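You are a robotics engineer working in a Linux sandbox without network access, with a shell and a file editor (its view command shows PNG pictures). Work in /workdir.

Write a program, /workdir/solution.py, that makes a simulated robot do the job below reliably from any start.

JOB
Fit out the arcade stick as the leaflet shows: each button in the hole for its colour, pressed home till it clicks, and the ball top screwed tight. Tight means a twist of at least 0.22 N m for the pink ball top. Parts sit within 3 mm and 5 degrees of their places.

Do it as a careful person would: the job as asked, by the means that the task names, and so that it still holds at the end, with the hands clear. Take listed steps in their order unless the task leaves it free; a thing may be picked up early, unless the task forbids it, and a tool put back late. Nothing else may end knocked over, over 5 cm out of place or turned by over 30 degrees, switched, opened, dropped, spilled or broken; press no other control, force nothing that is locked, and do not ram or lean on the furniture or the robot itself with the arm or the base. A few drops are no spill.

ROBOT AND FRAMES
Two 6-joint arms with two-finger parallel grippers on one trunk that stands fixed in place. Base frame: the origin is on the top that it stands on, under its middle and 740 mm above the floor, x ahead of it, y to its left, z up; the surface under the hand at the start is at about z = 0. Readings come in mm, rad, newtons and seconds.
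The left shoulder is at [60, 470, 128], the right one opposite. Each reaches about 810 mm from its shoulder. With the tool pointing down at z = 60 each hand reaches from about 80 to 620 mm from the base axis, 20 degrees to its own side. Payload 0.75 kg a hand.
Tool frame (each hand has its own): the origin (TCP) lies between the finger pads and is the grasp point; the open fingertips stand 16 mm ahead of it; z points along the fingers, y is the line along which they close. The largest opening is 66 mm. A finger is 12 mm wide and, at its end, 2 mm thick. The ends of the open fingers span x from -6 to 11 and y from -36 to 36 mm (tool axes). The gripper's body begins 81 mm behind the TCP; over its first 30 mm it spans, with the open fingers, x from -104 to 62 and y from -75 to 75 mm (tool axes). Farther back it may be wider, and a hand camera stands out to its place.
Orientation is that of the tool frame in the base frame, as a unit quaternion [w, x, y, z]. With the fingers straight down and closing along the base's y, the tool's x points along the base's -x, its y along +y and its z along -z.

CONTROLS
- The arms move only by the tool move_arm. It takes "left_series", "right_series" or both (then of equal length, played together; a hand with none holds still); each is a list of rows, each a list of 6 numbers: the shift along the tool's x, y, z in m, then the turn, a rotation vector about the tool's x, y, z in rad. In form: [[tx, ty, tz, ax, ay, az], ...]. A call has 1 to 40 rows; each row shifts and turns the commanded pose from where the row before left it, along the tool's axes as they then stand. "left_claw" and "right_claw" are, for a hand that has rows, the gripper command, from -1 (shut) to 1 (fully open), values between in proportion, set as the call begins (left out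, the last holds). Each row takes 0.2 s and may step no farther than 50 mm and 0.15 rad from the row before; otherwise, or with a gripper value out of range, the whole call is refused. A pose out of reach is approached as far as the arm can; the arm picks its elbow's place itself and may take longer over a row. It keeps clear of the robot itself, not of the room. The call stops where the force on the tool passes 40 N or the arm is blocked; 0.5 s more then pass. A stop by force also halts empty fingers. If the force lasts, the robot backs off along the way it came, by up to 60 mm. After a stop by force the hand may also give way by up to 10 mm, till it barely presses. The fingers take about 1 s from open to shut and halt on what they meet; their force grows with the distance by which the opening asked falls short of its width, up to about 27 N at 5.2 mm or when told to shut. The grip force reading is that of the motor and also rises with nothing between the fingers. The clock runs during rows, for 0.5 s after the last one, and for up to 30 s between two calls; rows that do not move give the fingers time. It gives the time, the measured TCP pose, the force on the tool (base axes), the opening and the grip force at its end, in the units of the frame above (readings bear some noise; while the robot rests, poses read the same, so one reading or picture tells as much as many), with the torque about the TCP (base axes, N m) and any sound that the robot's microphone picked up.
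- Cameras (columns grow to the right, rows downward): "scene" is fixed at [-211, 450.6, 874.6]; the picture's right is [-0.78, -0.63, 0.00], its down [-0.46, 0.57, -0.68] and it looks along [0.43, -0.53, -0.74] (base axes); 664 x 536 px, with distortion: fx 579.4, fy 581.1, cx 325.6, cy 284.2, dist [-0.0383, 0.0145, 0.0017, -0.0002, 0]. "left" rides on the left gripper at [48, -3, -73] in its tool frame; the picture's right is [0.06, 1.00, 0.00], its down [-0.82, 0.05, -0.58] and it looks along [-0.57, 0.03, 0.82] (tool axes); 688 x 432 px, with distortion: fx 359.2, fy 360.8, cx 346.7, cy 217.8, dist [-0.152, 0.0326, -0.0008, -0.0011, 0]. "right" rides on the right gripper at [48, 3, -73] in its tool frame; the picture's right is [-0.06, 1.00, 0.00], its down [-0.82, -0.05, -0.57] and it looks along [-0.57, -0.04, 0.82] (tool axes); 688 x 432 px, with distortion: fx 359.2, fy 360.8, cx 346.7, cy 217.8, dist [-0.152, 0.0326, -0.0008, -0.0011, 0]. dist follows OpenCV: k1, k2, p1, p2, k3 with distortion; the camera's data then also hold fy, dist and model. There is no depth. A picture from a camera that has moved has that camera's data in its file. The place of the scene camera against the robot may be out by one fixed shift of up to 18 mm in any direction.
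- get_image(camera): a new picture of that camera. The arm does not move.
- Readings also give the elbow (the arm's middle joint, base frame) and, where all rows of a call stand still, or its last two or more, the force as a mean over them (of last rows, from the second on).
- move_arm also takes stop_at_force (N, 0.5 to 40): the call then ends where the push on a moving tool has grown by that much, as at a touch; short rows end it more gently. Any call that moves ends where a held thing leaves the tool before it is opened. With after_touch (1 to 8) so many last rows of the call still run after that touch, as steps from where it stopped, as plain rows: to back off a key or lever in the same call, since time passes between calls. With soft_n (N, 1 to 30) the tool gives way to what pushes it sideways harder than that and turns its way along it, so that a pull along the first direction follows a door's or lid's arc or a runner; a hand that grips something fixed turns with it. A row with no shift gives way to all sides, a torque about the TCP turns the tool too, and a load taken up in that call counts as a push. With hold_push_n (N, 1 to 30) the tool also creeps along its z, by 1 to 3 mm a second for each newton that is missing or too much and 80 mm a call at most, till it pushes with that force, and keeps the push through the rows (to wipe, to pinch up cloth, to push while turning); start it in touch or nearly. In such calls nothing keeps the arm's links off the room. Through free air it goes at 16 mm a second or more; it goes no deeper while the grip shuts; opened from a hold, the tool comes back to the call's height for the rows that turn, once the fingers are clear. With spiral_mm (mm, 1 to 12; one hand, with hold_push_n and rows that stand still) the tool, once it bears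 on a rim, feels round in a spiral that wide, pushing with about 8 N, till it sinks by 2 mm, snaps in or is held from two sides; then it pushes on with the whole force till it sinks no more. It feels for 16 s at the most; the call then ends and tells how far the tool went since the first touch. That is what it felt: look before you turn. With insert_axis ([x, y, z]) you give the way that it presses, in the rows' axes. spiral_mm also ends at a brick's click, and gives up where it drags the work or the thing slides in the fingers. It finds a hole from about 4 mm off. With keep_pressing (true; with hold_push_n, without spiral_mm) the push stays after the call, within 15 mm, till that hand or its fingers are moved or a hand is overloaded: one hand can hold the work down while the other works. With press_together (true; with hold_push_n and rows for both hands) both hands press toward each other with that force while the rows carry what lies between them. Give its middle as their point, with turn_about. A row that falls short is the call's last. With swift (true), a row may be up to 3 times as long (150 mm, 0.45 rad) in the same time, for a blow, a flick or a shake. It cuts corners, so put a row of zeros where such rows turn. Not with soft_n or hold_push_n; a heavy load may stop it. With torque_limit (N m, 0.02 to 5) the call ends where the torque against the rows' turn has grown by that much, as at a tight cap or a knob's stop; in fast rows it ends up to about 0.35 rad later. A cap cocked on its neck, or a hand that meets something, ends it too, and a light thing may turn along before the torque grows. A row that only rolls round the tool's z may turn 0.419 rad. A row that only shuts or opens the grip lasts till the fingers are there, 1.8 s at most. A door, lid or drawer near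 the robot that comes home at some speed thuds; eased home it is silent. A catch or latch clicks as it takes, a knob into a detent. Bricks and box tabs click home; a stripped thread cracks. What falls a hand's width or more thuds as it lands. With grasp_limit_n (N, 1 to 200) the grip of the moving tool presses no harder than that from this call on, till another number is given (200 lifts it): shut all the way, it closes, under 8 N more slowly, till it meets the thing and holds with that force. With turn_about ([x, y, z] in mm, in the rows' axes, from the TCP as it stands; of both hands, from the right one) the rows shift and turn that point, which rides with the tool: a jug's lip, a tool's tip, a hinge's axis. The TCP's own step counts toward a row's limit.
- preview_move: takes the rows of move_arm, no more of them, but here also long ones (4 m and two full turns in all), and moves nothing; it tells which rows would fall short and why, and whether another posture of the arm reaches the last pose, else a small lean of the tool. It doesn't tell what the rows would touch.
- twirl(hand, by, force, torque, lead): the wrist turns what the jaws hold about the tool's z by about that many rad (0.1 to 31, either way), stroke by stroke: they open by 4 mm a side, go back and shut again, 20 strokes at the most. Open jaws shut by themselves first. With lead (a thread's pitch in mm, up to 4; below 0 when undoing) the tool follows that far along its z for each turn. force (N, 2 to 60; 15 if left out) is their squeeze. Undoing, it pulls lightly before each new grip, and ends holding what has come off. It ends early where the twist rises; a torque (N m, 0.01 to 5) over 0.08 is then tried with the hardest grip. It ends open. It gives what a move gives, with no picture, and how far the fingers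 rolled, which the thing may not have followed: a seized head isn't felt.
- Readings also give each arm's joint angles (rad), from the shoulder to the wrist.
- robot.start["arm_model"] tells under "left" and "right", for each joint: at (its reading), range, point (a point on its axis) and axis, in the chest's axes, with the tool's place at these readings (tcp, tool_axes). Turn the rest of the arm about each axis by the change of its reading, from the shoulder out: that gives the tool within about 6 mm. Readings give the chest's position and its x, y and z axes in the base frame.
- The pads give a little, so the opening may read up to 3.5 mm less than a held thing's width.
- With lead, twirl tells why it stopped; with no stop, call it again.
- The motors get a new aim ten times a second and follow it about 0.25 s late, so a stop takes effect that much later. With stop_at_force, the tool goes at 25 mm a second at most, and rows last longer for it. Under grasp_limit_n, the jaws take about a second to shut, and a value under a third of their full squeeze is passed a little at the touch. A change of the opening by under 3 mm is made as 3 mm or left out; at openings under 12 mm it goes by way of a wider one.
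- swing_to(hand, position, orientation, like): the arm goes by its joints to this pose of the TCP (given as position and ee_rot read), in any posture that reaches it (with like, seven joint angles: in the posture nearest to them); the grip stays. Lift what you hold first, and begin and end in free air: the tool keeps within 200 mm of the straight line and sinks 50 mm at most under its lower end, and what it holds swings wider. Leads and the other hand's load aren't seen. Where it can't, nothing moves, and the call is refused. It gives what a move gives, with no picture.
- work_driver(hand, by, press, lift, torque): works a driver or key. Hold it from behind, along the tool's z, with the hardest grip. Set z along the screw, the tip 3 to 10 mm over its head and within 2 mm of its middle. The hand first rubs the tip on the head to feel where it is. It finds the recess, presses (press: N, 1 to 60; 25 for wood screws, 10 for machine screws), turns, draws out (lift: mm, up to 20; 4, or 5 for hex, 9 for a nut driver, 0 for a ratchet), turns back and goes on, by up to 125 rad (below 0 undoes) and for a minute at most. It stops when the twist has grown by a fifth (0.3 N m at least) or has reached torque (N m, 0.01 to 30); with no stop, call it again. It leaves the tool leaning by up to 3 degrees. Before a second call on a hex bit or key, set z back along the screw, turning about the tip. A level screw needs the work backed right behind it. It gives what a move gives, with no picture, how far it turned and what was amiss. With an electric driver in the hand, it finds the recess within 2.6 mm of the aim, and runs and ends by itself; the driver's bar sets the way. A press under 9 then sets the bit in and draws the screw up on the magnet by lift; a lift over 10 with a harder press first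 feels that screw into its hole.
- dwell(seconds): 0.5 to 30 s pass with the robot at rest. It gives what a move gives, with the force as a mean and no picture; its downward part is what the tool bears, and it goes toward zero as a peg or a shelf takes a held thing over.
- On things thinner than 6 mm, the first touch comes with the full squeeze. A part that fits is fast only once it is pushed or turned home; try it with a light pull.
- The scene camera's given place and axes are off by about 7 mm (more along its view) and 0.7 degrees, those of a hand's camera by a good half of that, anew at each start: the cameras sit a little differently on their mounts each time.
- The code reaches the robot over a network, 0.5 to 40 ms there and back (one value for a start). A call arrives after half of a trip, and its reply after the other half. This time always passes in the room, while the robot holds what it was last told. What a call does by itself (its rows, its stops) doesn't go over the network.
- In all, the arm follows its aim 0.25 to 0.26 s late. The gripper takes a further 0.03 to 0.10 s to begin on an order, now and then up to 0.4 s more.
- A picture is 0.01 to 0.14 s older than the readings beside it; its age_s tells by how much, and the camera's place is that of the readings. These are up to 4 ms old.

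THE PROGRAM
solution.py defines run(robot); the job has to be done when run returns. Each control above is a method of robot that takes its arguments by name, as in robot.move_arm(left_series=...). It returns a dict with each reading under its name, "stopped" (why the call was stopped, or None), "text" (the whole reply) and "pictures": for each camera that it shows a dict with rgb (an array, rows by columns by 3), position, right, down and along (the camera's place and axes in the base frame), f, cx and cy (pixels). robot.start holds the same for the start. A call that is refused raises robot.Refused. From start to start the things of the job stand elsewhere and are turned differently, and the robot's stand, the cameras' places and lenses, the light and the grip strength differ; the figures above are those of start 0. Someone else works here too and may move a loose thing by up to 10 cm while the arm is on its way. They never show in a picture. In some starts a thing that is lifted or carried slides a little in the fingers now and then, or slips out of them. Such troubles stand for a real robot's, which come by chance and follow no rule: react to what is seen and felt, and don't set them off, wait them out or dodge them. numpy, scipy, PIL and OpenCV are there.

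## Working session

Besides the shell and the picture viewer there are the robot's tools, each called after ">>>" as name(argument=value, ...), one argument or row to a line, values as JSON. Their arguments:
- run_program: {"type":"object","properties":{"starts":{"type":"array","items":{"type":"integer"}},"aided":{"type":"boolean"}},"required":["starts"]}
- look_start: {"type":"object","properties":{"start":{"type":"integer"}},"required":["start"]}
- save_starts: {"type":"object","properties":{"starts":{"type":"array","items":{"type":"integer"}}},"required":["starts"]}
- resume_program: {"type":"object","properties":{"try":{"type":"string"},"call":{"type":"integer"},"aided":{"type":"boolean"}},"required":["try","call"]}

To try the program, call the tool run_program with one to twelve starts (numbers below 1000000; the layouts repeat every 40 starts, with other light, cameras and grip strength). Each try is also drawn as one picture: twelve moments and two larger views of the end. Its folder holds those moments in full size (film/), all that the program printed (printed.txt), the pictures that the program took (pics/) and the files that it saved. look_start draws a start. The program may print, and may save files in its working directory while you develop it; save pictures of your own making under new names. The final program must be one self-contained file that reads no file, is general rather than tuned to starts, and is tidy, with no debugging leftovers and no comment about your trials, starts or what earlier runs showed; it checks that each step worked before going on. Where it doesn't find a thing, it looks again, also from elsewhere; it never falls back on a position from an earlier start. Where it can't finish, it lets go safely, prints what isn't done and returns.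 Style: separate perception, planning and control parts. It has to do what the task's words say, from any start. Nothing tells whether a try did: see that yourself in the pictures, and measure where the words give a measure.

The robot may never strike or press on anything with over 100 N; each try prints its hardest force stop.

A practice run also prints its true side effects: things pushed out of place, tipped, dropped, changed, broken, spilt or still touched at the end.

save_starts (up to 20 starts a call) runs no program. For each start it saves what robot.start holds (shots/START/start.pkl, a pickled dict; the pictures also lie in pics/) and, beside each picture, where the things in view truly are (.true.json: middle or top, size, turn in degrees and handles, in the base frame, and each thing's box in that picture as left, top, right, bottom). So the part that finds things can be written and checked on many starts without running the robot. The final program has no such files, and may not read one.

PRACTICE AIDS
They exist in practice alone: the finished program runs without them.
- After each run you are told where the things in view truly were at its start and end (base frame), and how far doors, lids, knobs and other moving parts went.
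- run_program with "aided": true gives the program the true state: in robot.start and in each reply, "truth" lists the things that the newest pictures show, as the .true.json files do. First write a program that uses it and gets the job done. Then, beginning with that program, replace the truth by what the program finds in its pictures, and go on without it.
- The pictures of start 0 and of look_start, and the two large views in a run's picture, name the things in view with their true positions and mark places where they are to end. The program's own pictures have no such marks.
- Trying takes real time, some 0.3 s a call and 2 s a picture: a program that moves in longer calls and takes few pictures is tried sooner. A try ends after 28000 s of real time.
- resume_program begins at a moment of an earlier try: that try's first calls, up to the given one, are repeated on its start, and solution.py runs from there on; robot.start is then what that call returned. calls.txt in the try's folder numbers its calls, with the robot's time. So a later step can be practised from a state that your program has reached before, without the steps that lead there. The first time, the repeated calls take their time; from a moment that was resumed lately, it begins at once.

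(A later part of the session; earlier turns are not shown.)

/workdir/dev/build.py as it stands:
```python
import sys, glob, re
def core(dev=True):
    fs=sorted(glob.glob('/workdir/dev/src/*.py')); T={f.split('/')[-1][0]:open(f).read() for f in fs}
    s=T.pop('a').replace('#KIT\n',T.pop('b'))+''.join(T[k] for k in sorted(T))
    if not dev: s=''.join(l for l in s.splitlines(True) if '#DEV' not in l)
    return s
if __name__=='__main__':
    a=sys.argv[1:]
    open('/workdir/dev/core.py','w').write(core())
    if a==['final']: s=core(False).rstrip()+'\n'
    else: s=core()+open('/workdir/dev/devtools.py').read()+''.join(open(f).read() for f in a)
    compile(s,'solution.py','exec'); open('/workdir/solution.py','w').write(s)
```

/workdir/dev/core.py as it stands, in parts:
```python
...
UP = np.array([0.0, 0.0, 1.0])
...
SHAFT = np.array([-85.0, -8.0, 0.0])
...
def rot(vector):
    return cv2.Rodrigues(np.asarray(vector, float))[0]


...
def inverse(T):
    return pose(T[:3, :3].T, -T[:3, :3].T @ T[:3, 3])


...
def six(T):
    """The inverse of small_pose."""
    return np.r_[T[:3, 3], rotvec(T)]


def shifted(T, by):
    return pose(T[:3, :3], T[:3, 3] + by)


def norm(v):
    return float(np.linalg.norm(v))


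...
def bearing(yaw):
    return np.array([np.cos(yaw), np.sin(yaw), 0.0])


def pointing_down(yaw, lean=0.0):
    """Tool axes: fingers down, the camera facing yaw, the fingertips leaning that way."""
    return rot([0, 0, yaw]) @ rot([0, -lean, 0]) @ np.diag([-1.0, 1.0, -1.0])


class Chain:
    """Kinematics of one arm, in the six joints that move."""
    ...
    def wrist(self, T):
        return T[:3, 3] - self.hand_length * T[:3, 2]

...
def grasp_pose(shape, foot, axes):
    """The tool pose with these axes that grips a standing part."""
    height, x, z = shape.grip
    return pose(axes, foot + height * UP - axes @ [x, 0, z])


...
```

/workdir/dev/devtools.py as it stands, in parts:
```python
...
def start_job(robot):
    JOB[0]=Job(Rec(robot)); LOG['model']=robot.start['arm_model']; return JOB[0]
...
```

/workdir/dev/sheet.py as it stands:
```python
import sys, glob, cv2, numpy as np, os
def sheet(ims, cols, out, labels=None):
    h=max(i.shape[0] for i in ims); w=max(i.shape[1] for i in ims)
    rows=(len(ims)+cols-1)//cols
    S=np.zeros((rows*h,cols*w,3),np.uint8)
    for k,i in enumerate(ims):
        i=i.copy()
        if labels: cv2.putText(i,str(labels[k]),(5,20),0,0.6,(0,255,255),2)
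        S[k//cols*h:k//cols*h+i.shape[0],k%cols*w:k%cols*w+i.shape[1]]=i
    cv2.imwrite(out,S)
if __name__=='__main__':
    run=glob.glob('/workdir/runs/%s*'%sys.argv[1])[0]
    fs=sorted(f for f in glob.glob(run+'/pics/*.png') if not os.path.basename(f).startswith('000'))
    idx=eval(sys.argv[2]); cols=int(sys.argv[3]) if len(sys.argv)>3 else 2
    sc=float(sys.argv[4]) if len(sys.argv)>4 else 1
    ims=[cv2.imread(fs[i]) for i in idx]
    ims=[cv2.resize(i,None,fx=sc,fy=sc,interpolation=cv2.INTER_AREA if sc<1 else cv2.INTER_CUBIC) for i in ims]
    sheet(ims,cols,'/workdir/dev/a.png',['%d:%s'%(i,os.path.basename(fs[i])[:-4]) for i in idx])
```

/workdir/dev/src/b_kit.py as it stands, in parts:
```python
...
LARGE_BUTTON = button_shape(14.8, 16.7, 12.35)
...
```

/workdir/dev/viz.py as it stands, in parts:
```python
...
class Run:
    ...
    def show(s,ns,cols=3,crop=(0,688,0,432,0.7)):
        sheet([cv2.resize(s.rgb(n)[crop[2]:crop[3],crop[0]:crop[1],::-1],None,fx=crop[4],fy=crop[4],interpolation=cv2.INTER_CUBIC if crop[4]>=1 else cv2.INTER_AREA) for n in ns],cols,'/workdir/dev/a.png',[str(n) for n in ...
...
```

```bash
cd /workdir && cat dev/src/e_case.py; cat dev/devtools.py dev/viz.py dev/sm.py dev/ed.py; ls runs/022_start19; grep -n "" runs/022_start19/printed.txt | tail -60 | cut -c1-220
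```

```text
# ---- the case -----------------------------------------------------------------------


def panel_likeness(picture):
    """1 where a pixel has the panel's dark blue, 0 where it has not."""
    red, green, blue = cv2.split(cv2.GaussianBlur(picture.smooth, (0, 0), 0.8) + 6)
    blueish, reddish = np.log(blue / green), np.abs(np.log(red / green))
    return (np.clip((blueish - 0.1) / 0.12, 0, 1) * np.clip((0.9 - blueish) / 0.15, 0, 1)
            * np.clip((0.3 - reddish) / 0.1, 0, 1)).astype(np.float32)


def search_case(picture, camera, centre, radius, hidden=None, cell=3.0):
    """Match the panel's pattern to the picture as seen from above. Returns score and (x, y, yaw)."""
    border = int(190 / cell)
    steps = np.arange(-border - int(radius / cell), border + int(radius / cell) + 1) * cell
    x, y = np.meshgrid(centre[0] + steps, centre[1] + steps)
    seen = carry(inverse(camera), np.stack([x, y, np.full(x.shape, PANEL_HEIGHT)], axis=-1))
    pixels = picture.project(seen)
    known = picture.shows(pixels) & (unit(seen)[..., 2] > 0.55)
    if hidden is not None:
        known &= ~picture.lookup(hidden, pixels)
    top = ((sample(panel_likeness(picture), pixels) - 0.5) * known).astype(np.float32)
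    gx, gy = np.meshgrid(*[np.arange(-border, border + 1) * cell] * 2)
    best = (-1.0, None)
    for yaw in np.radians(np.arange(0, 360, 3)):
        u, v = gx * np.cos(yaw) + gy * np.sin(yaw), gy * np.cos(yaw) - gx * np.sin(yaw)
        beyond = np.maximum(np.abs(u) - PANEL_HALF[0], np.abs(v) - PANEL_HALF[1])
        pattern = np.select([beyond < 0, beyond < 18], [1, -1], 0).astype(np.float32)
        for hx, hy, hole_radius in HOLES:
            pattern[np.hypot(u - hx, v - hy) < hole_radius] = -3
        scores = cv2.matchTemplate(top, pattern, cv2.TM_CCORR) * 2 / np.abs(pattern).sum()
        _, score, _, (i, j) = cv2.minMaxLoc(scores)
        if score > best[0]:
            best = (score, np.array([x[0, i + border], y[j + border, 0], wrap(yaw)]))
    return best


def case_marks(open_holes):
    """Points and tangents of the open holes' rims and of the white lines, and which are lines."""
    rims = [HOLE_PLACES[k] + HOLES[k, 2] * circle(32) for k in open_holes]
    along = np.linspace(-112, 112, 32)
    lines = [SHAFT + RING_RADIUS * circle(96)] + [np.c_[along, np.full(32, y), np.zeros(32)] for y in STRIPES]
    tangents = [np.cross(circle(32), UP)] * len(rims) + [np.cross(circle(96), UP), np.tile([1.0, 0, 0], (96, 1))]
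    points = np.vstack(rims + lines)
    return points, np.vstack(tangents), np.arange(len(points)) >= 32 * len(rims)


def case_edges(picture, seated, hidden, to_camera, reach):
    """The edges of the panel's holes and lines, and of the buttons that are seated in it."""
    points, tangents, is_line = case_marks([k for k in range(len(HOLES)) if k not in seated])
    pixels, normals, inside = outline_in(picture, to_camera, points, tangents)
    inside &= ~picture.lookup(hidden, pixels)
    offsets, lines = scan_lines(pixels, normals, reach)
    response = np.where(is_line[:, None], 0.5 * ridge_of(sample(picture.grey, lines)),
                        step_of(sample(picture.blueness, lines)))
    offset, height = peak_of(response, offsets)
    found = pixels + offset[:, None] * normals
    ok = inside & (height > 4) & picture.shows(found) & ~picture.lookup(hidden, found)
    edges = [Edges(points[ok], found[ok], normals[ok], int(inside.sum()))]
    for hole, kind in seated.items():
        foot = HOLE_PLACES[hole] - BUTTON_DEPTH * UP
        edges.append(part_edges(picture, kind.shape, hidden, to_camera @ pose(None, foot), reach, BUTTON_DEPTH, 28))
        edges[-1].points += foot
    return Edges.joined(edges)


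# ---- calibration --------------------------------------------------------------------


class Calibration:
    """A Kalman filter for the place of the case and for the errors in each arm's readings.

    Per arm it holds joint offsets, the camera's error on its mount, sag that grows with reach,
    and some play that is forgotten as the hand moves on.
    """

    CASE = slice(0, 3)
    CASE_SPREAD = np.array([25.0, 25.0, 0.1])
    PLAY_SPREAD = np.array([0.35, 0.35, 0.35, 0.0015, 0.0015, 0.001])
    ARM_SPREAD = np.r_[0.02, 0.015, 0.015, 0.05, 0.035, 0.06, [4.0] * 3, [0.005] * 3, 0.006, 0.006, PLAY_SPREAD]

    def __init__(self, chains):
        self.chains = chains
        size = len(self.ARM_SPREAD)
        self.block = {hand: 3 + size * k + np.arange(size) for k, hand in enumerate(HANDS)}
        self.x = np.zeros(3 + 2 * size)
        self.x[self.CASE] = 280, 0, 0
        self.covariance = np.diag(np.r_[20 * self.CASE_SPREAD, self.ARM_SPREAD, self.ARM_SPREAD] ** 2)

    def _arm(self, hand, x):
        return (self.x if x is None else x)[self.block[hand]]

    def case(self, x=None):
        cx, cy, yaw = (self.x if x is None else x)[self.CASE]
        return pose(rot([0, 0, yaw]), [cx, cy, PANEL_HEIGHT])

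    def mount(self, hand, x=None):
        error = self._arm(hand, x)[6:12]
        return pose(rot(error[3:]) @ MOUNT[hand][:3, :3], MOUNT[hand][:3, 3] + error[:3])

    def joint_error(self, hand, q, x=None):
        arm, chain = self._arm(hand, x), self.chains[hand]
        reach = norm((chain.wrist(chain.forward(q)) - chain.shoulder)[:2])
        return arm[:6] + np.r_[0, arm[12:14], 0, 0, 0] * (reach - 450) / 200

    def tool(self, hand, q, x=None):
        """The true pose of the tool when the motors read q."""
        T = self.chains[hand].forward(q + self.joint_error(hand, q, x))
        return T @ small_pose(self._arm(hand, x)[14:])

    def camera(self, hand, q, x=None):
        return self.tool(hand, q, x) @ self.mount(hand, x)

    def motors_for(self, hand, target, seed):
        """The motor readings at which the tool truly has the target pose."""
        wanted = target @ inverse(small_pose(self._arm(hand, None)[14:]))
        q = self.chains[hand].solve(wanted, seed + self.joint_error(hand, seed))
        return q - self.joint_error(hand, q - self.joint_error(hand, seed))

    def moved(self, hand, distance):
        keep = np.exp(-distance / 120.0)
        play = self.block[hand][14:]
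        self.x[play] *= keep
        self.covariance[play, :] *= keep
        self.covariance[:, play] *= keep
        self.covariance[play, play] += (1 - keep ** 2) * self.PLAY_SPREAD ** 2

    def _put_case(self, x, y, yaw):
        """Forget where the case was and start again from a rough place."""
        self.x[self.CASE] = x, y, self.x[2] + wrap(yaw - self.x[2])
        self.covariance[self.CASE, :] = self.covariance[:, self.CASE] = 0
        self.covariance[self.CASE, self.CASE] = np.diag(self.CASE_SPREAD ** 2)

    def loosen_case(self, shift):
        """Allow for the case having slid by about so much."""
        self.covariance[self.CASE, self.CASE] += np.diag([shift, shift, shift / 100]) ** 2

    def _fit(self, picture, place, find_edges, guess, reaches, least, share):
        x, covariance, agreeing, sought = fit_to_edges(picture, place, find_edges, self.x, self.covariance, reaches,
                                                       guess)
        self.last = (agreeing, sought) #DEV
        if agreeing < max(least, share * sought):
            return False
        self.x, self.covariance = x, (covariance + covariance.T) / 2
        return True

    def see_fingers(self, hand, picture, gap, first=False):
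        """Learn the camera's place on the tool from the outline of the open fingers."""
        guess = self.x.copy()
        if first:
            guess[self.block[hand][6:9]] = rough_mount_shift(picture, hand, gap)
        return self._fit(picture, lambda x: inverse(self.mount(hand, x)),
                         lambda T, reach: finger_edges(picture, gap, T, reach), guess, (6, 4, 3, 2), 40, 0.55)

    def see_case(self, hand, q, picture, seated, hidden, reaches, guess=None):
        """Learn from the holes and white lines of the panel. False if they are not where expected."""
        return self._fit(picture, lambda x: inverse(self.camera(hand, q, x)) @ self.case(x),
                         lambda T, reach: case_edges(picture, seated, hidden, T, reach), guess, reaches, 26, 0.6)

    def find_case(self, hand, q, picture, seated, hidden):
        """Search the picture for the case. It counts as moved only where the arm's errors cannot explain its place."""
        camera = self.camera(hand, q)
        aim = camera[:3, 3] + camera[:3, 2] * (camera[2, 3] - PANEL_HEIGHT) * 0.8
        score, place = search_case(picture, camera, aim, 200, hidden, 2.5)
        self.score = score #DEV
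        if score < 0.2:
            return False
        before = self.x.copy(), self.covariance.copy()
        self._put_case(*place)
        found = self.see_case(hand, q, picture, seated, hidden, (12, 10, 8, 5, 3, 2, 2))
        moved, (self.x, self.covariance) = (self.x, self.covariance), before
        if found:
            still = self.see_case(hand, q, picture, seated, hidden, (4, 4, 3, 2, 2), moved[0])
            change = self.x - before[0]
            self.score = (score, still, change @ np.linalg.solve(before[1], change)) #DEV
            if not still or change @ np.linalg.solve(before[1], change) > 30:
                self.x, self.covariance = moved
        return found


import pickle, time, sys, traceback
np.set_printoptions(precision=2, suppress=True, linewidth=200)
LOG=dict(calls=[],views=[]); JOB=[None]
class Rec:
    """logs calls"""
    def __init__(s,robot): s.r=robot; s.start=robot.start; s.Refused=robot.Refused; s.last=robot.start
    def __getattr__(s,name):
        def f(**k):
            r=getattr(s.r,name)(**k); LOG['calls'].append((name,k,{a:b for a,b in r.items() if a!='pictures'}))
            if 'clock' in r: s.last=r
            if name=='move_arm' and (r['stopped'] or 'heard' in r['text']): note('   <<',extra(r))
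            return r
        return f
def extra(r):
    return ' | '.join(l for l in r['text'].split('\n') if not l.startswith(('left_','right_','chest','clock','left joints','right joints')))
def note(*a):
    print('[%d %.0fs]'%(len(LOG['calls']),JOB[0].robot.last['clock'] if JOB[0] else 0),*a)
_view=Arm.view
def view(self):
    v=_view(self); b=JOB[0].bench; cal=b.calibration; h=b.held[self.hand]
    LOG['views'].append(dict(call=len(LOG['calls']),hand=self.hand,q=v.q,gap=v.gap,f=v.picture.focal,c=v.picture.centre,dist=v.picture.dist,x=cal.x.copy(),P=cal.covariance.copy(),
        seated={k:n.name for k,n in b.seated.items()},stack=[k.name for k in b.stack],loose=[(p.kind.name,p.pose.copy()) for p in b.loose],held=h and (h.kind.name,h.pose.copy())))
    return v
Arm.view=view
def truth(J,name='',cam='scene'):
    r=J.robot.get_image(camera=cam)
    for t in r.get('truth',[]):
        if name in t['name']: print('   truth',t['name'],t['centre'],'in case',carry(inverse(J.bench.case),t['centre']),t['foot_top_z'],'tilt',t['tilt'],'yaw',t['yaw'])
def start_job(robot):
    JOB[0]=Job(Rec(robot)); LOG['model']=robot.start['arm_model']; return JOB[0]
def save_log(): pickle.dump(LOG,open('log.pkl','wb'))
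import sys,pickle,glob; sys.path.insert(0,'/workdir/dev')
from core import *
from sheet import sheet
np.set_printoptions(precision=2,suppress=True,linewidth=190)
K={k.name:k for k in KINDS}
class Run:
    def __init__(s,run):
        s.dir=glob.glob('/workdir/runs/%s*'%run)[0]; s.L=pickle.load(open(s.dir+'/log.pkl','rb')); s.calls=s.L['calls']
        s.chains={h:Chain(s.L['model'][h],np.array([0,0,128.])) for h in HANDS}; s.views={v['call']:v for v in s.L['views']}
        files=[f for f in sorted(glob.glob(s.dir+'/pics/*.png'),key=lambda f:int(f.split('/')[-1].split('_')[0])) if '/000_' not in f]
        shots=[n for n,c in enumerate(s.calls,1) if c[0]=='get_image']; s.file=dict(zip(shots[::-1],files[::-1]))
    def rgb(s,n): return cv2.imread(s.file[n])[...,::-1].copy()
    def at(s,n):
        """bench and view as they were just before picture n was used"""
        v=s.views[n]; b=Bench(s.chains); b.calibration.x=v['x'].copy(); b.calibration.covariance=v['P'].copy()
        b.seated={k:K[m] for k,m in v['seated'].items()}; b.stack=[K[m] for m in v['stack']]; b.loose=[Part(K[m],T.copy()) for m,T in v['loose']]
        if v['held']: b.held[v['hand']]=Part(K[v['held'][0]],v['held'][1].copy())
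        pic=Picture(dict(rgb=s.rgb(n),f=v['f'][0],fy=v['f'][1],cx=v['c'][0],cy=v['c'][1],dist=v['dist'],right=[1,0,0],down=[0,1,0],along=[0,0,1],position=[0,0,0]))
        return b,View(v['hand'],v['q'],v['gap'],pic)
    def show(s,ns,cols=3,crop=(0,688,0,432,0.7)):
        sheet([cv2.resize(s.rgb(n)[crop[2]:crop[3],crop[0]:crop[1],::-1],None,fx=crop[4],fy=crop[4],interpolation=cv2.INTER_CUBIC if crop[4]>=1 else cv2.INTER_AREA) for n in ns],cols,'/workdir/dev/a.png',[str(n) for n in ns])
def crop(pic,px,marks,size=480,gamma=1.0,pad=12):
    c=(px.max(0)+px.min(0))/2; half=(px.max(0)-px.min(0)).max()/2+pad; s=size/2/half
    M=np.array([[s,0,size/2-s*c[0]],[0,s,size/2-s*c[1]]]); im=cv2.warpAffine(pic.rgb[...,::-1].copy(),M,(size,size),flags=cv2.INTER_CUBIC)
    im=(255*(im/255.)**gamma).astype(np.uint8)
    for pts,col in marks:
        for q in pts: cv2.circle(im,tuple(((M[:,:2]@q+M[:,2])*16).round().astype(int).tolist()),22,col,-1,cv2.LINE_AA,4)
    return im
def overlay(pic,shape,T,hidden=None,reach=2,**k):
    px=pic.project(carry(T,contour(shape,inverse(T)[:3,3])[0])); m=[(px,(0,255,255))]
    if hidden is not None: m.append((part_edges(pic,shape,hidden,T,reach).pixels,(255,0,255)))
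    return crop(pic,px,m,**k)
if __name__=='__main__':
    a=sys.argv; Run(a[1]).show(list(eval(a[2])),int(a[3]) if len(a)>3 else 3,*([eval(a[4])] if len(a)>4 else []))
"""summary of runs: python3 dev/sm.py 021"""
import re,sys,glob,numpy as np
for d in sorted(glob.glob('/workdir/runs/%s*'%sys.argv[1])):
    L=open(d+'/printed.txt').read().split('\n'); print('==',d.split('/')[-1])
    r=''
    for l in L:
        show=False
        if 'ROUTE' in l: r=l.split('ROUTE')[1].strip()[:30]
        if 'hover' in l:
            m=np.array(l.split('moved')[1].strip(' []').split(),float); show=np.linalg.norm(m[:2])>14
        if 'carried' in l:
            f=np.array(l.split('[')[2].split(']')[0].split(),float); t=np.array(l.split('[')[3].split(']')[0].split(),float)
            lean=float(re.findall(r'(?:left|right) ([\d.]+)',r+' left 0')[0]); 
            z={'red':31.5,'yel':31.5,'gre':31.5,'blu':31.5,'sma':31.5,'sha':27,'dus':14,'bal':22.5}[r[:3]]
            show=abs(f[2]-z)>3 or abs(t[0]+lean)>3 or float(l.split(' q ')[1][:4])<0.8
        if 'fitted' in l:
            show='None' in l or float(l.split(' q ')[1][:4])<0.75
            if not show and 'ball' not in l: show=abs(float(l.split('[')[2].split(']')[0].split(',')[2]))>3
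        if 'sunk' in l: show=float(l.split('[')[2].split(']')[0].split()[2])>-3
        if ' press ' in l and ' press 12 ' not in l: show=True
        if re.search(r'Trying|FAILED|SLIPPED|tighten|Error|Traceback|\] case ',l): show=True
        if '<<' in l and 'heard: snap' not in l and 'torque grew' not in l: show=True
        if 'truth' in l and 'tilt 0 ' not in l: show=True
        if show: print(re.sub(r'np.float64|array| +(?= )','',l)[:190], '<'+r[:24]+'>' if l.startswith('[') else '')
def sub(path, old, new):
    path='/workdir/dev/src/'+path; s=open(path).read(); assert s.count(old)==1,(path,old,s.count(old)); open(path,'w').write(s.replace(old,new))
def between(path, a, b, new):
    path='/workdir/dev/src/'+path; s=open(path).read(); assert s.count(a)==1,(a,s.count(a)); i=s.index(a); j=s.index(b,i) if b else len(s); open(path,'w').write(s[:i]+new+s[j:])
B,C,D,E_,F,G,H,I='b_kit.py c_vision.py d_parts.py e_case.py f_bench.py g_plan.py h_arm.py i_job.py'.split()
calls.txt
film
film.png
log.pkl
pics
printed.txt
solution.py
110:[196 360s] sunk [-0.52 -0.33 -6.23] tilt 0.5 in hand [ 2.34 -0.07 32.16] [-0.14  0.08] q 0.92 (141, 170) [ 1.8 -0.3  2.2]
111:[200 363s] fitted blue button q 0.93 colour 1.00 (array([-0.15, -0.17,  1.15]), np.float64(0.0))
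112:[202 367s] over button [0.07 0.43 5.67]
113:[203 368s]    << heard: snap
114:[203 368s] press 12 [-1.35 -1.15 -0.32] [ 3.2 -0.2 29.7] 1
115:[204 369s] ROUTE yellow button 7 right 0.0 None
116:[206 374s] hover yellow button [ 212.1 -408.2    3.3] q0.83 moved [-0.31  0.22 -0.18]
117:[207 376s] down [ 0.47 -0.9  -8.26]
118:Trying again: the fingers did not get down beside the yellow button
119:[207 376s] ROUTE yellow button 7 right 0.0 None
120:[209 381s] hover yellow button [ 211.7 -409.     4.3] q0.95 moved [-0.39 -0.8   0.97]
121:[210 383s] down [ -0.07   0.96 -19.08]
122:Trying again: the fingers did not get down beside the yellow button
123:[210 383s] ROUTE yellow button 7 right 0.0 None
124:[212 387s] hover yellow button [ 212.2 -408.7    3.8] q0.89 moved [ 0.58  0.34 -0.44]
125:[213 390s] down [ 2.59  0.17 -9.08]
126:Trying again: the fingers did not get down beside the yellow button
127:[213 390s] ROUTE yellow button 7 right 0.0 None
128:[215 393s] hover yellow button [ 212.2 -408.4    3.2] q0.85 moved [-0.07  0.32 -0.61]
129:[216 395s] down [  1.91   0.02 -11.47]
130:Trying again: the fingers did not get down beside the yellow button
131:[216 395s] ROUTE yellow button 7 right 0.0 None
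132:[218 400s] hover yellow button [ 211.7 -409.3    4. ] q0.92 moved [-0.49 -0.94  0.8 ]
133:[219 402s] down [  0.88   0.22 -20.74]
134:Trying again: the fingers did not get down beside the yellow button
135:[219 402s] ROUTE yellow button 7 right 0.0 None
136:[221 406s] hover yellow button [ 212.3 -408.6    4. ] q0.85 moved [ 0.61  0.74 -0.04]
137:[222 408s] down [  4.56   0.59 -11.07]
138:Trying again: the fingers did not get down beside the yellow button
139:[222 408s] ROUTE yellow button 7 right 0.0 None
140:[224 412s] hover yellow button [ 212.1 -408.1    3.3] q0.83 moved [-0.19  0.45 -0.73]
141:[225 414s] down [  1.77   2.32 -12.27]
142:Trying again: the fingers did not get down beside the yellow button
143:[225 414s] ROUTE yellow button 7 right 0.0 None
144:[227 419s] hover yellow button [ 211.9 -409.3    4.2] q0.95 moved [-0.19 -1.17  0.96]
145:[228 421s] down [  0.37   0.65 -19.2 ]
146:Trying again: the fingers did not get down beside the yellow button
147:[228 421s] ROUTE yellow button 7 right 0.0 None
148:[230 425s] hover yellow button [ 212.4 -408.7    3.7] q0.87 moved [ 0.47  0.64 -0.53]
149:[231 427s] down [  6.21  -0.39 -11.85]
150:Trying again: the fingers did not get down beside the yellow button
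151:[231 427s] ROUTE yellow button 7 right 0.0 None
152:[233 430s] hover yellow button [ 212.2 -408.1    3.3] q0.82 moved [-0.17  0.58 -0.39]
153:[234 433s] down [  3.1    3.24 -14.46]
154:Trying again: the fingers did not get down beside the yellow button
155:FAILED yellow button 7 the fingers did not get down beside the yellow button
156:Traceback (most recent call last):
157:  File "solution.py", line 1886, in run
158:    for a in J.arms.values(): J.park(a)
159:                              ~~~~~~^^^
160:  File "solution.py", line 1446, in park
161:    self._go(arm, pose(pointing_down(0), place), None)
162:    ~~~~~~~~^^^^^^^^^^^^^^^^^^^^^^^^^^^^^^^^^^^^^^^^^^
163:  File "solution.py", line 1455, in _go
164:    arm.move(*ways, target, opening=opening)
165:    ~~~~~~~~^^^^^^^^^^^^^^^^^^^^^^^^^^^^^^^^
166:  File "solution.py", line 1359, in move
167:    raise Trouble("the %s arm did not arrive" % self.hand)
168:<run_path>.Trouble: the right arm did not arrive
169:                                                                                                                                                                                                                        
```

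```bash
cd /workdir && python3 - <<'E'
import sys; sys.path.insert(0,'dev')
from viz import *
R=Run('022_start19')
for n in range(203,len(R.calls)+1):
    c=R.calls[n-1]
    if c[0]=='move_arm':
        r=c[2]; print(n,len(c[1].get('right_series',c[1].get('left_series'))),np.array(r['right_position']),np.array(r['right_contact_force']),np.array(r['right_joint angles']),r['right_finger_gap'],r['stopped'])
print(R.chains['right'].limits)
R.show([206,209,212,215,218,221],3)
E
```

```text
203 4 [ 296.9 -250.8   78.9] [ 3.2 -0.2 29.7] [ 0.71 -0.01  0.    2.1   0.07  1.02 -0.04] 0.0 None
204 4 [ 298.2 -249.1   96.1] [-0.3 -1.2 -4.1] [ 0.71 -0.03  0.    2.06  0.07  1.08 -0.04] 0.0 None
205 21 [ 211.4 -400.4   67.1] [-0.4  1.6  2.7] [ 0.37 -0.51  0.    2.62  0.05  1.02 -0.8 ] 49.3 None
207 6 [ 211.5 -401.3   42.4] [-0.7  1.3  3.7] [ 0.37 -0.44  0.    2.67  0.06  0.9  -0.81] 49.3 None
208 21 [ 213.8 -403.8   70.2] [ 0.2 -0.8 -4.8] [ 0.35 -0.51  0.    2.6   0.06  1.04  1.  ] 49.3 None
210 6 [ 212.3 -404.7   54.1] [-0.2 -0.5  2.8] [ 0.35 -0.47  0.    2.64  0.06  0.97  0.99] 49.3 None
211 14 [ 215.8 -400.1   76.8] [ 0.1 -0.3 -3.6] [ 0.36 -0.51  0.    2.58  0.06  1.07 -0.03] 49.3 None
213 7 [ 210.2 -403.3   43.7] [ 0.7 -0.8  3.6] [ 0.36 -0.45  0.    2.67  0.06  0.91 -0.02] 49.3 None
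214 12 [ 212.2 -398.9   67.9] [ 0.5  0.5 -4.6] [ 0.38 -0.5   0.    2.6   0.06  1.03 -0.79] 49.3 None
216 6 [ 210.2 -402.2   45.5] [1.8 0.8 3.3] [ 0.37 -0.45  0.    2.66  0.06  0.93 -0.81] 49.3 None
217 21 [ 215.5 -403.2   70.3] [-1.  -1.9 -3.4] [ 0.34 -0.5   0.    2.6   0.06  1.04  1.  ] 49.3 None
219 6 [ 211.1 -404.9   55.5] [ 1.3 -0.6  3.7] [ 0.35 -0.48  0.    2.64  0.06  0.98  1.  ] 49.3 None
220 14 [ 216.5 -399.8   76.1] [ 0.8  0.7 -2.7] [ 0.36 -0.5   0.    2.58  0.06  1.07 -0.04] 49.3 None
222 7 [ 208.2 -403.4   45.8] [ 1.1 -0.9  3.6] [ 0.36 -0.47  0.    2.67  0.06  0.93 -0.02] 49.3 None
223 12 [ 213.4 -398.2   68.3] [ 0.3  0.4 -4.4] [ 0.38 -0.5   0.    2.6   0.06  1.03 -0.8 ] 49.3 None
225 6 [ 208.  -400.9   46.3] [ 0.6 -0.7  4.5] [ 0.37 -0.47  0.    2.67  0.06  0.93 -0.8 ] 49.3 None
226 21 [ 216.5 -402.4   67.1] [-0.2  0.3 -4.1] [ 0.35 -0.49  0.    2.6   0.06  1.03  1.  ] 49.3 None
228 6 [ 212.1 -404.9   54.2] [-0.4  1.   3.1] [ 0.34 -0.48  0.    2.64  0.07  0.97  0.99] 49.3 None
229 14 [ 218.9 -398.    74.3] [-0.2  0.5 -4.7] [ 0.36 -0.49  0.    2.57  0.07  1.06 -0.02] 49.3 None
231 7 [ 207.2 -404.9   46.3] [ 0.6 -0.5  3.5] [ 0.36 -0.48  0.    2.68  0.06  0.93 -0.03] 49.3 None
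232 12 [ 215.6 -397.3   67.5] [-1.8 -0.5 -3.1] [ 0.38 -0.49  0.    2.6   0.06  1.02 -0.79] 49.3 None
234 6 [ 206.7 -401.6   48.5] [0.2 1.3 4. ] [ 0.37 -0.48  0.    2.67  0.06  0.94 -0.79] 49.3 None
235 22 [ 329.9 -408.6  207.1] [-4.9 -0.9 -3. ] [ 0.17 -0.27  0.    1.93  0.07  1.48  0.16] 49.3 None
[[-3.05  3.05]
 [-1.82  1.22]
 [ 0.03  3.11]
 [-3.05  3.05]
 [-1.83  2.2 ]
 [-3.05  3.05]]
```

View /workdir/dev/a.png

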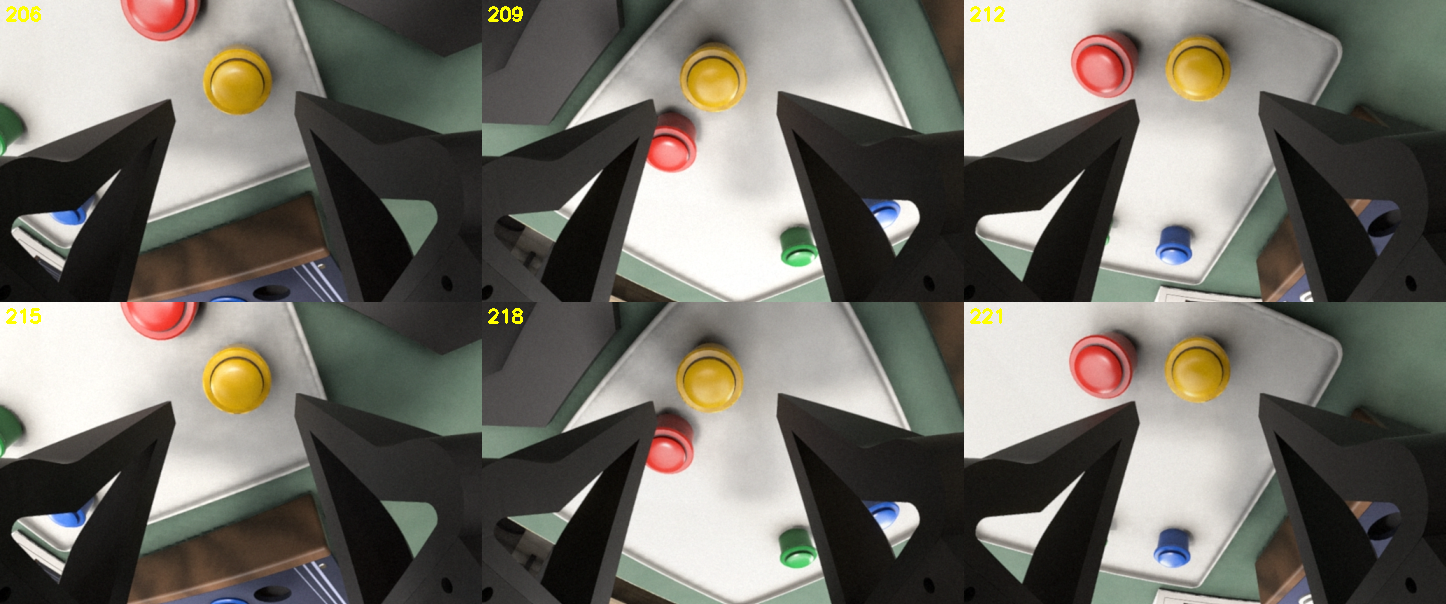

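View /workdir/runs/022_start19/film.png

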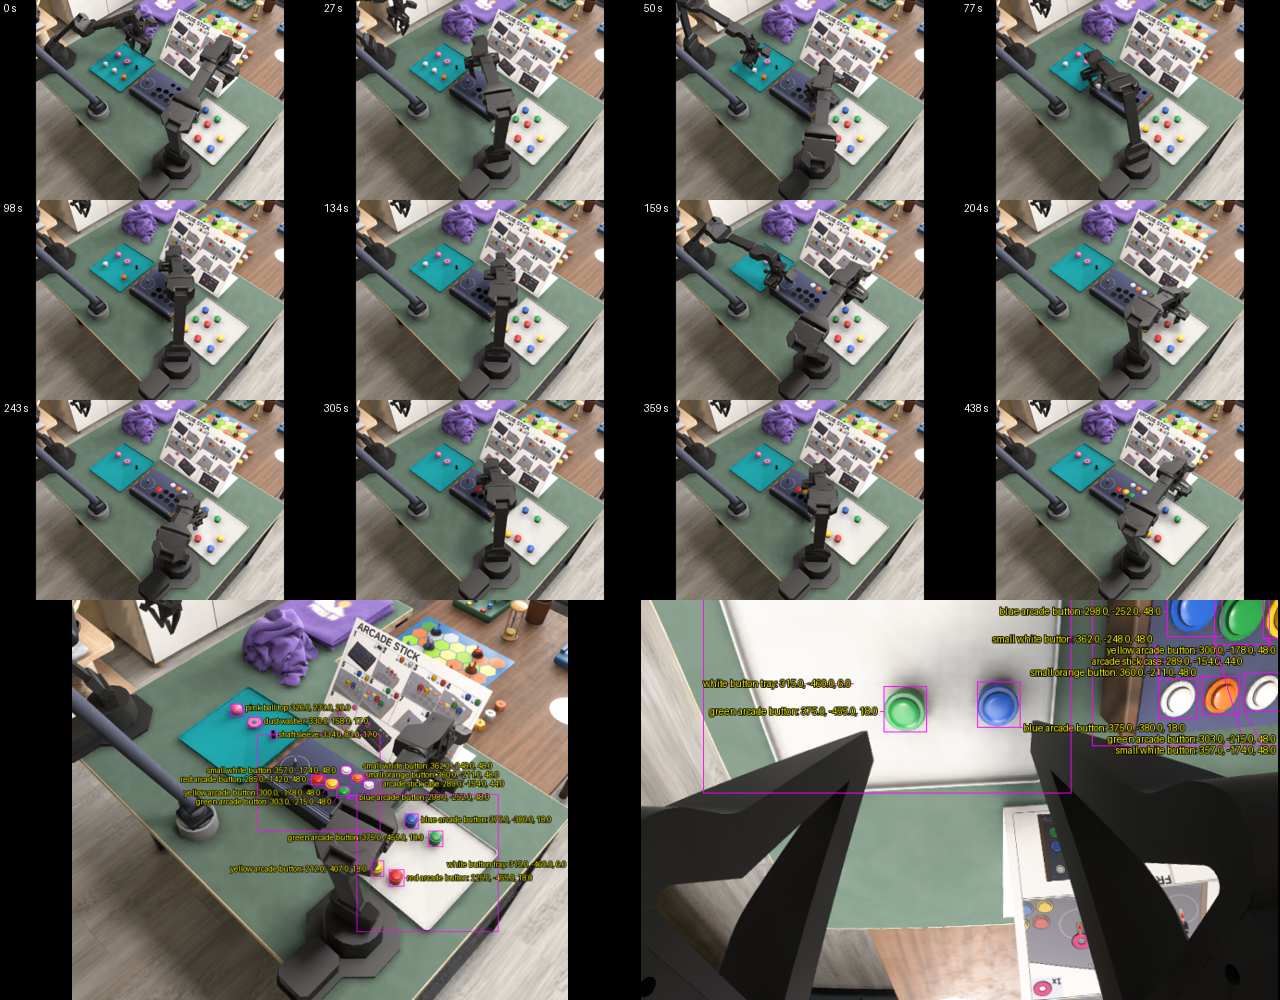

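```bash
cd /workdir && cat > dev/e11.py <<'E'
def run(robot):
    J=start_job(robot)
    arm=J.arms['right']; sh=arm.chain.shoulder
    first=True
    def prev(T):
        nonlocal first
        hi=shifted(T,80*UP)
        rows=[]; cur=arm.command
        for G in (hi,T):
            s=six(inverse(cur)@G); rows.append((s/[1000,1000,1000,1,1,1]).round(4).tolist()); cur=G
        r=robot.preview_move(right_series=rows)
        if first: print({k:v for k,v in r.items() if k!='pictures'}); first=False
        return r['text']
    for r,lean,turn in [(165,0,0),(165,0,45),(165,0,90),(165,0,150),(165,-10,0),(165,-20,0),(185,0,0),(200,0,0),(140,-20,0),(140,0,150),(140,-30,0)]:
        foot=np.array([sh[0],sh[1],4])+r*bearing(0.37)
        T=grasp_pose(LARGE_BUTTON,foot,pointing_down(0.37+np.radians(turn),np.radians(lean)))
        print(r,lean,turn,'|',prev(T)[:330].replace('\n',' '))
E
python3 dev/build.py dev/e11.py
```

```text
(no output)
```

>>> run_program(
  starts=[19],
  aided=true,
)

```text
start 19: the program ran to its end; ended at 0 s after 11 calls; force stops 0; side effects: none; picture: runs/023_start19/film.png
truly, at the start (base frame, mm): arcade stick case middle [289.0, -154.0, 44.0], turned -86.0 degrees; shaft sleeve middle [334.0, 83.0, 17.0], turned -87.0 degrees; dust washer middle [330.0, 158.0, 17.0], turned -87.0 degrees; red arcade button middle [317.0, -438.0, 18.0], turned 48.0 degrees; green arcade button middle [375.0, -455.0, 18.0], turned -90.0 degrees; blue arcade button middle [225.0, -530.0, 18.0], turned -90.0 degrees; yellow arcade button middle [300.0, -530.0, 18.0], turned -90.0 degrees; blue arcade button middle [375.0, -380.0, 18.0], turned -90.0 degrees; red arcade button middle [225.0, -455.0, 18.0], turned -90.0 degrees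; green arcade button middle [300.0, -380.0, 18.0], turned -90.0 degrees; small white button middle [230.0, 152.0, 18.0], turned -87.0 degrees; small orange button middle [234.0, 77.0, 18.0], turned -87.0 degrees; small white button middle [226.0, 227.0, 18.0], turned -87.0 degrees; pink ball top middle [326.0, 233.0, 20.0], turned -87.0 degrees; teal lever tray middle [290.0, 155.0, 11.0], turned -87.0 degrees; white button tray middle [315.0, -460.0, 6.0], turned -90.0 degrees
truly, at the end (base frame, mm): arcade stick case middle [289.0, -154.0, 44.0], turned -86.0 degrees; shaft sleeve middle [334.0, 83.0, 17.0], turned -87.0 degrees; dust washer middle [330.0, 158.0, 17.0], turned -87.0 degrees; red arcade button middle [317.0, -438.0, 18.0], turned 48.0 degrees; green arcade button middle [375.0, -455.0, 18.0], turned -90.0 degrees; blue arcade button middle [225.0, -530.0, 18.0], turned -90.0 degrees; yellow arcade button middle [300.0, -530.0, 18.0], turned -90.0 degrees; blue arcade button middle [375.0, -380.0, 18.0], turned -90.0 degrees; red arcade button middle [225.0, -455.0, 18.0], turned -90.0 degrees; green arcade button middle [300.0, -380.0, 18.0], turned -90.0 degrees; small white button middle [230.0, 152.0, 18.0], turned -87.0 degrees; small orange button middle [234.0, 77.0, 18.0], turned -87.0 degrees; small white button middle [226.0, 227.0, 18.0], turned -87.0 degrees; pink ball top middle [326.0, 233.0, 20.0], turned -87.0 degrees; teal lever tray middle [290.0, 155.0, 11.0], turned -87.0 degrees; white button tray middle [315.0, -460.0, 6.0], turned -90.0 degrees
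90.0, 'tilt': 0, 'foot_top_z': [4.0, 32.0]}, {'name': 'yellow arcade button', 'centre': [300.0, -530.0, 18.0], 'size': [33.0, 33.0, 28.0], 'yaw': -90.0, 'tilt': 0, 'foot_top_z': [4.0, 32.0]}, {'name': 'blue arcade button', 'centre': [375.0, -380.0, 18.0], 'size': [33.0, 33.0, 28.0], 'yaw': -90.0, 'tilt': 0, 'foot_top_z': [4.0, 32.0]}, {'name': 'red arcade button', 'centre': [225.0, -455.0, 18.0], 'size': [33.0, 33.0, 28.0], 'yaw': -90.0, 'tilt': 0, 'foot_top_z': [4.0, 32.0]}, {'name': 'green arcade button', 'centre': [300.0, -380.0, 18.0], 'size': [33.0, 33.0, 28.0], 'yaw': -90.0, 'tilt': 0, 'foot_top_z': [4.0, 32.0]}, {'name': 'small white button', 'centre': [230.0, 152.0, 18.0], 'size': [27.0, 27.0, 28.0], 'yaw': -87.0, 'tilt': 0, 'foot_top_z': [4.0, 32.0]}, {'name': 'small orange button', 'centre': [234.0, 77.0, 18.0], 'size': [27.0, 27.0, 28.0], 'yaw': -87.0, 'tilt': 0, 'foot_top_z': [4.0, 32.0]}, {'name': 'small white button', 'centre': [226.0, 227.0, 18.0], 'size': [27.0, 27.0, 28.0], 'yaw': -87.0, 'tilt': 0, 'foot_top_z': [4.0, 32.0]}, {'name': 'pink ball top', 'centre': [326.0, 233.0, 20.0], 'size': [35.0, 35.0, 33.0], 'yaw': -87.0, 'tilt': 0, 'foot_top_z': [4.0, 37.0]}, {'name': 'teal lever tray', 'centre': [290.0, 155.0, 11.0], 'size': [260.0, 285.0, 21.0], 'yaw': -87.0, 'tilt': 0, 'foot_top_z': [0.0, 21.0]}, {'name': 'white button tray', 'centre': [315.0, -460.0, 6.0], 'size': [260.0, 285.0, 12.0], 'yaw': -90.0, 'tilt': 0, 'foot_top_z': [0.0, 12.0]}]}
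165 0 0 | every row is in reach
165 0 45 | right hand would fall short: row 2 (row 2: the arm would meet the robot's body; short by 9.0 mm and 0.0 rad; no clear posture reaches the last pose from here; it does with the tool turned by [-0.244, 0.105, 0.0] rad about the base axes)
165 0 90 | right hand would fall short: row 2 (row 2: the arm would meet the robot's body; short by 21.0 mm and 0.0 rad; no clear posture reaches the last pose from here; it does with the tool turned by [-0.244, 0.105, 0.0] rad about the base axes)
165 0 150 | every row is in reach
165 -10 0 | every row is in reach
165 -20 0 | every row is in reach
185 0 0 | every row is in reach
200 0 0 | every row is in reach
140 -20 0 | every row is in reach
140 0 150 | right hand would fall short: row 2 (row 2: the arm would meet the robot's body; short by 25.0 mm and 0.0 rad; no clear posture reaches the last pose from here; it does with the tool turned by [-0.157, 0.209, 0.0] rad about the base axes)
140 -30 0 | every row is in reach
```

```bash
cd /workdir && cat > dev/e11.py <<'E'
def run(robot):
    J=start_job(robot)
    for hand,az in (('right',0.37),('right',-0.5),('left',-1.0)):
        arm=J.arms[hand]; sh=arm.chain.shoulder
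        def prev(T):
            rows=[]; cur=arm.command
            for G in (shifted(T,80*UP),T):
                s=six(inverse(cur)@G); rows.append((s/[1000,1000,1000,1,1,1]).round(4).tolist()); cur=G
            return 'every row' in robot.preview_move(**{hand+'_series':rows})['text']
        for z,lean in ((4,0),(4,-10),(4,-20),(4,-30),(54,0),(180,0)) if az==0.37 else ((4,0),):
            out=[]
            for turn in (0,45,90,135,-45,-90,-135):
                lo,hi=40,280
                for _ in range(6):
                    r=(lo+hi)/2
                    T=grasp_pose(LARGE_BUTTON,np.array([sh[0],sh[1],z])+r*bearing(az),pointing_down(az+np.radians(turn),np.radians(lean)))
                    if prev(T): hi=r; w=norm((arm.chain.wrist(T)-sh)[:2])
                    else: lo=r
                out.append('%d:%d(w%d)'%(turn,hi,w))
            print(hand,az,z,lean,*out)
    print(' '*1200+'.')
E
python3 dev/build.py dev/e11.py; python3 - <<'E'
import sys,json,glob,pickle; sys.path.insert(0,'/workdir/dev')
from core import *
np.set_printoptions(precision=2,suppress=True,linewidth=190)
s=pickle.load(open('/workdir/shots/0/start.pkl','rb'))
ch=Chain(s['arm_model']['right'],np.array([0,0,128.]))
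print(ch.span,ch.hand_length,ch.shoulder)
for z in (102,108,126,137):
    print(z,[ (st,round(np.sqrt((st*ch.span)**2-(z+ch.hand_length-ch.shoulder[2])**2))) for st in (0.965,0.975,0.985,0.995)])
out=[]
for k in range(40):
    t=json.load(open(glob.glob('/workdir/shots/%d/pics/*scene*.true.json'%k)[0]))
    t=t if isinstance(t,list) else t.get('things',t)
    c=[x for x in t if 'case' in x['name']]
    tr=[x for x in t if 'tray' in x['name']]
    if k==0: print(c)
    c=c[0]; yaw=np.radians(c['yaw']); p=np.array(c['centre'][:2])
    sh=p+rot([0,0,yaw])[:2,:2]@SHAFT[:2]
    d=min(norm(sh-[60,470]),norm(sh-[60,-470]))
    near=min(min(norm(np.array(x['centre'][:2])-[60,y]) for y in (470,-470)) for x in t if 'tray' not in x['name'] and 'case' not in x['name'])
    out.append((k,int(d),int(near)))
print(out)
E
```

```text
605.8768796914819 199.70565840756746 [  60. -470.  128.]
102 [(0.965, 558), (0.975, 565), (0.985, 571), (0.995, 577)]
108 [(0.965, 556), (0.975, 563), (0.985, 569), (0.995, 575)]
126 [(0.965, 550), (0.975, 557), (0.985, 563), (0.995, 570)]
137 [(0.965, 546), (0.975, 553), (0.985, 559), (0.995, 566)]
[{'name': 'arcade stick case', 'centre': [290.0, -51.0, 44.0], 'size': [280.0, 192.0, 88.0], 'yaw': -90.0, 'tilt': 0, 'foot_top_z': [0.0, 89.0], 'box': [203, 243, 377, 394]}]
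[(0, 489, 169), (1, 478, 165), (2, 498, 160), (3, 500, 169), (4, 411, 169), (5, 502, 169), (6, 409, 163), (7, 450, 167), (8, 507, 169), (9, 470, 162), (10, 391, 165), (11, 433, 164), (12, 429, 161), (13, 480, 169), (14, 343, 165), (15, 502, 169), (16, 492, 165), (17, 447, 165), (18, 494, 169), (19, 454, 165), (20, 458, 157), (21, 533, 169), (22, 463, 169), (23, 492, 158), (24, 408, 166), (25, 512, 169), (26, 512, 169), (27, 383, 165), (28, 532, 161), (29, 512, 159), (30, 489, 169), (31, 506, 157), (32, 435, 157), (33, 517, 163), (34, 406, 169), (35, 456, 169), (36, 389, 165), (37, 430, 162), (38, 453, 169), (39, 490, 159)]
```

>>> run_program(
  starts=[19],
  aided=true,
)

```text
start 19: the program ran to its end; ended at 4 s after 336 calls; force stops 0; side effects: none; picture: runs/024_start19/film.png
truly, at the start (base frame, mm): arcade stick case middle [289.0, -154.0, 44.0], turned -86.0 degrees; shaft sleeve middle [334.0, 83.0, 17.0], turned -87.0 degrees; dust washer middle [330.0, 158.0, 17.0], turned -87.0 degrees; red arcade button middle [317.0, -438.0, 18.0], turned 48.0 degrees; green arcade button middle [375.0, -455.0, 18.0], turned -90.0 degrees; blue arcade button middle [225.0, -530.0, 18.0], turned -90.0 degrees; yellow arcade button middle [300.0, -530.0, 18.0], turned -90.0 degrees; blue arcade button middle [375.0, -380.0, 18.0], turned -90.0 degrees; red arcade button middle [225.0, -455.0, 18.0], turned -90.0 degrees; green arcade button middle [300.0, -380.0, 18.0], turned -90.0 degrees; small white button middle [230.0, 152.0, 18.0], turned -87.0 degrees; small orange button middle [234.0, 77.0, 18.0], turned -87.0 degrees; small white button middle [226.0, 227.0, 18.0], turned -87.0 degrees; pink ball top middle [326.0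, 233.0, 20.0], turned -87.0 degrees; teal lever tray middle [290.0, 155.0, 11.0], turned -87.0 degrees; white button tray middle [315.0, -460.0, 6.0], turned -90.0 degrees
truly, at the end (base frame, mm): arcade stick case middle [289.0, -154.0, 44.0], turned -86.0 degrees; shaft sleeve middle [334.0, 83.0, 17.0], turned -87.0 degrees; dust washer middle [330.0, 158.0, 17.0], turned -87.0 degrees; red arcade button middle [317.0, -438.0, 18.0], turned 48.0 degrees; green arcade button middle [375.0, -455.0, 18.0], turned -90.0 degrees; blue arcade button middle [225.0, -530.0, 18.0], turned -90.0 degrees; yellow arcade button middle [300.0, -530.0, 18.0], turned -90.0 degrees; blue arcade button middle [375.0, -380.0, 18.0], turned -90.0 degrees; red arcade button middle [225.0, -455.0, 18.0], turned -90.0 degrees; green arcade button middle [300.0, -380.0, 18.0], turned -90.0 degrees; small white button middle [230.0, 152.0, 18.0], turned -87.0 degrees; small orange button middle [234.0, 77.0, 18.0], turned -87.0 degrees; small white button middle [226.0, 227.0, 18.0], turned -87.0 degrees; pink ball top middle [326.0, 233.0, 20.0], turned -87.0 degrees; teal lever tray middle [290.0, 155.0, 11.0], turned -87.0 degrees; white button tray middle [315.0, -460.0, 6.0], turned -90.0 degrees
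right 0.37 4 0 0:133(w136) 45:171(w173) 90:171(w171) 135:167(w165) -45:163(w165) -90:175(w175) -135:171(w169)
right 0.37 4 -10 0:122(w161) 45:160(w189) 90:171(w175) 135:178(w153) -45:152(w182) -90:175(w179) -135:182(w157)
right 0.37 4 -20 0:122(w197) 45:152(w211) 90:171(w186) 135:190(w147) -45:141(w201) -90:175(w190) -135:190(w147)
right 0.37 4 -30 0:122(w230) 45:148(w237) 90:171(w202) 135:197(w143) -45:141(w230) -90:171(w202) -135:197(w143)
right 0.37 54 0 0:122(w125) 45:148(w150) 90:152(w152) 135:141(w139) -45:141(w143) -90:156(w156) -135:145(w142)
right 0.37 180 0 0:43(w46) 45:43(w45) 90:43(w43) 135:43(w41) -45:43(w45) -90:43(w43) -135:43(w41)
right -0.5 4 0 0:130(w132) 45:171(w173) 90:175(w175) 135:175(w172) -45:175(w177) -90:175(w175) -135:175(w172)
left -1.0 4 0 0:133(w136) 45:171(w173) 90:171(w171) 135:163(w161) -45:152(w154) -90:171(w171) -135:280(w171)
                                                                                                                                                                                                                                                                                                                                                                                                                                                                                                                                                                                                                                                                                                                                                                                                                                                                                                                                                                                                                                                                                                                                                                                                                                                .
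```

```bash
cd /workdir && python3 - <<'E'
import sys; sys.path.insert(0,'dev')
from viz import *
R=Run('022_start19')
for n in (205,207,210,213,235):
    r=R.calls[n-1][2]; print(n,[l for l in r['text'].split('\n') if not l.startswith(('left_','right_','chest','clock','left joints','right joints'))], [k for k in r if not k.startswith(('left_','right_'))])
import collections,re
cnt=collections.Counter()
for d in glob.glob('runs/02[012]*'):
    L=pickle.load(open(d+'/log.pkl','rb'))
    for c in L['calls']:
        if c[0]=='move_arm':
            for l in c[2]['text'].split('\n'):
                if not l.startswith(('left_','right_','chest','clock','left joints','right joints')): cnt[re.sub(r'[-\d.]+','#',l)[:150]]+=1
for k,v in cnt.most_common(20): print(v,k)
E
```

```text
205 [] ['stopped', 'text', 'clock', "right joints allow a turn about the tool's z of", 'chest position', 'chest axes', 'truth']
207 ["right hand out of reach, approached as far as the arm can: row 4 (row 4: the arm would meet the robot's body; short by 3.0 mm and 0.0 rad)"] ['stopped', 'text', 'clock', 'right hand out of reach, approached as far as the arm can', "right joints allow a turn about the tool's z of", 'chest position', 'chest axes', 'truth']
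210 ["right hand out of reach, approached as far as the arm can: row 3 (row 3: the arm would meet the robot's body; short by 7.0 mm and 0.0 rad)"] ['stopped', 'text', 'clock', 'right hand out of reach, approached as far as the arm can', "right joints allow a turn about the tool's z of", 'chest position', 'chest axes', 'truth']
213 [] ['stopped', 'text', 'clock', "right joints allow a turn about the tool's z of", 'chest position', 'chest axes', 'truth']
235 [] ['stopped', 'text', 'clock', "right joints allow a turn about the tool's z of", 'chest position', 'chest axes', 'truth']
184 heard: snap
51 stops so far: #, the hardest at # N
8 stopped in row # (right hand): the torque grew by the amount asked; the commanded pose is now the measured one
7 stopped in row # (left hand): the torque grew by the amount asked; the commanded pose is now the measured one
7 right hand out of reach, approached as far as the arm can: row # (row #: the arm would meet the robot's body; short by # mm and # rad)
6 stopped in row # (right hand): the force on the tool passed its limit at # N (the readings are from after the stop); the commanded pose is now the mea
1 stopped in row # (left hand): the held thing left the tool; the commanded pose is now the measured one
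```

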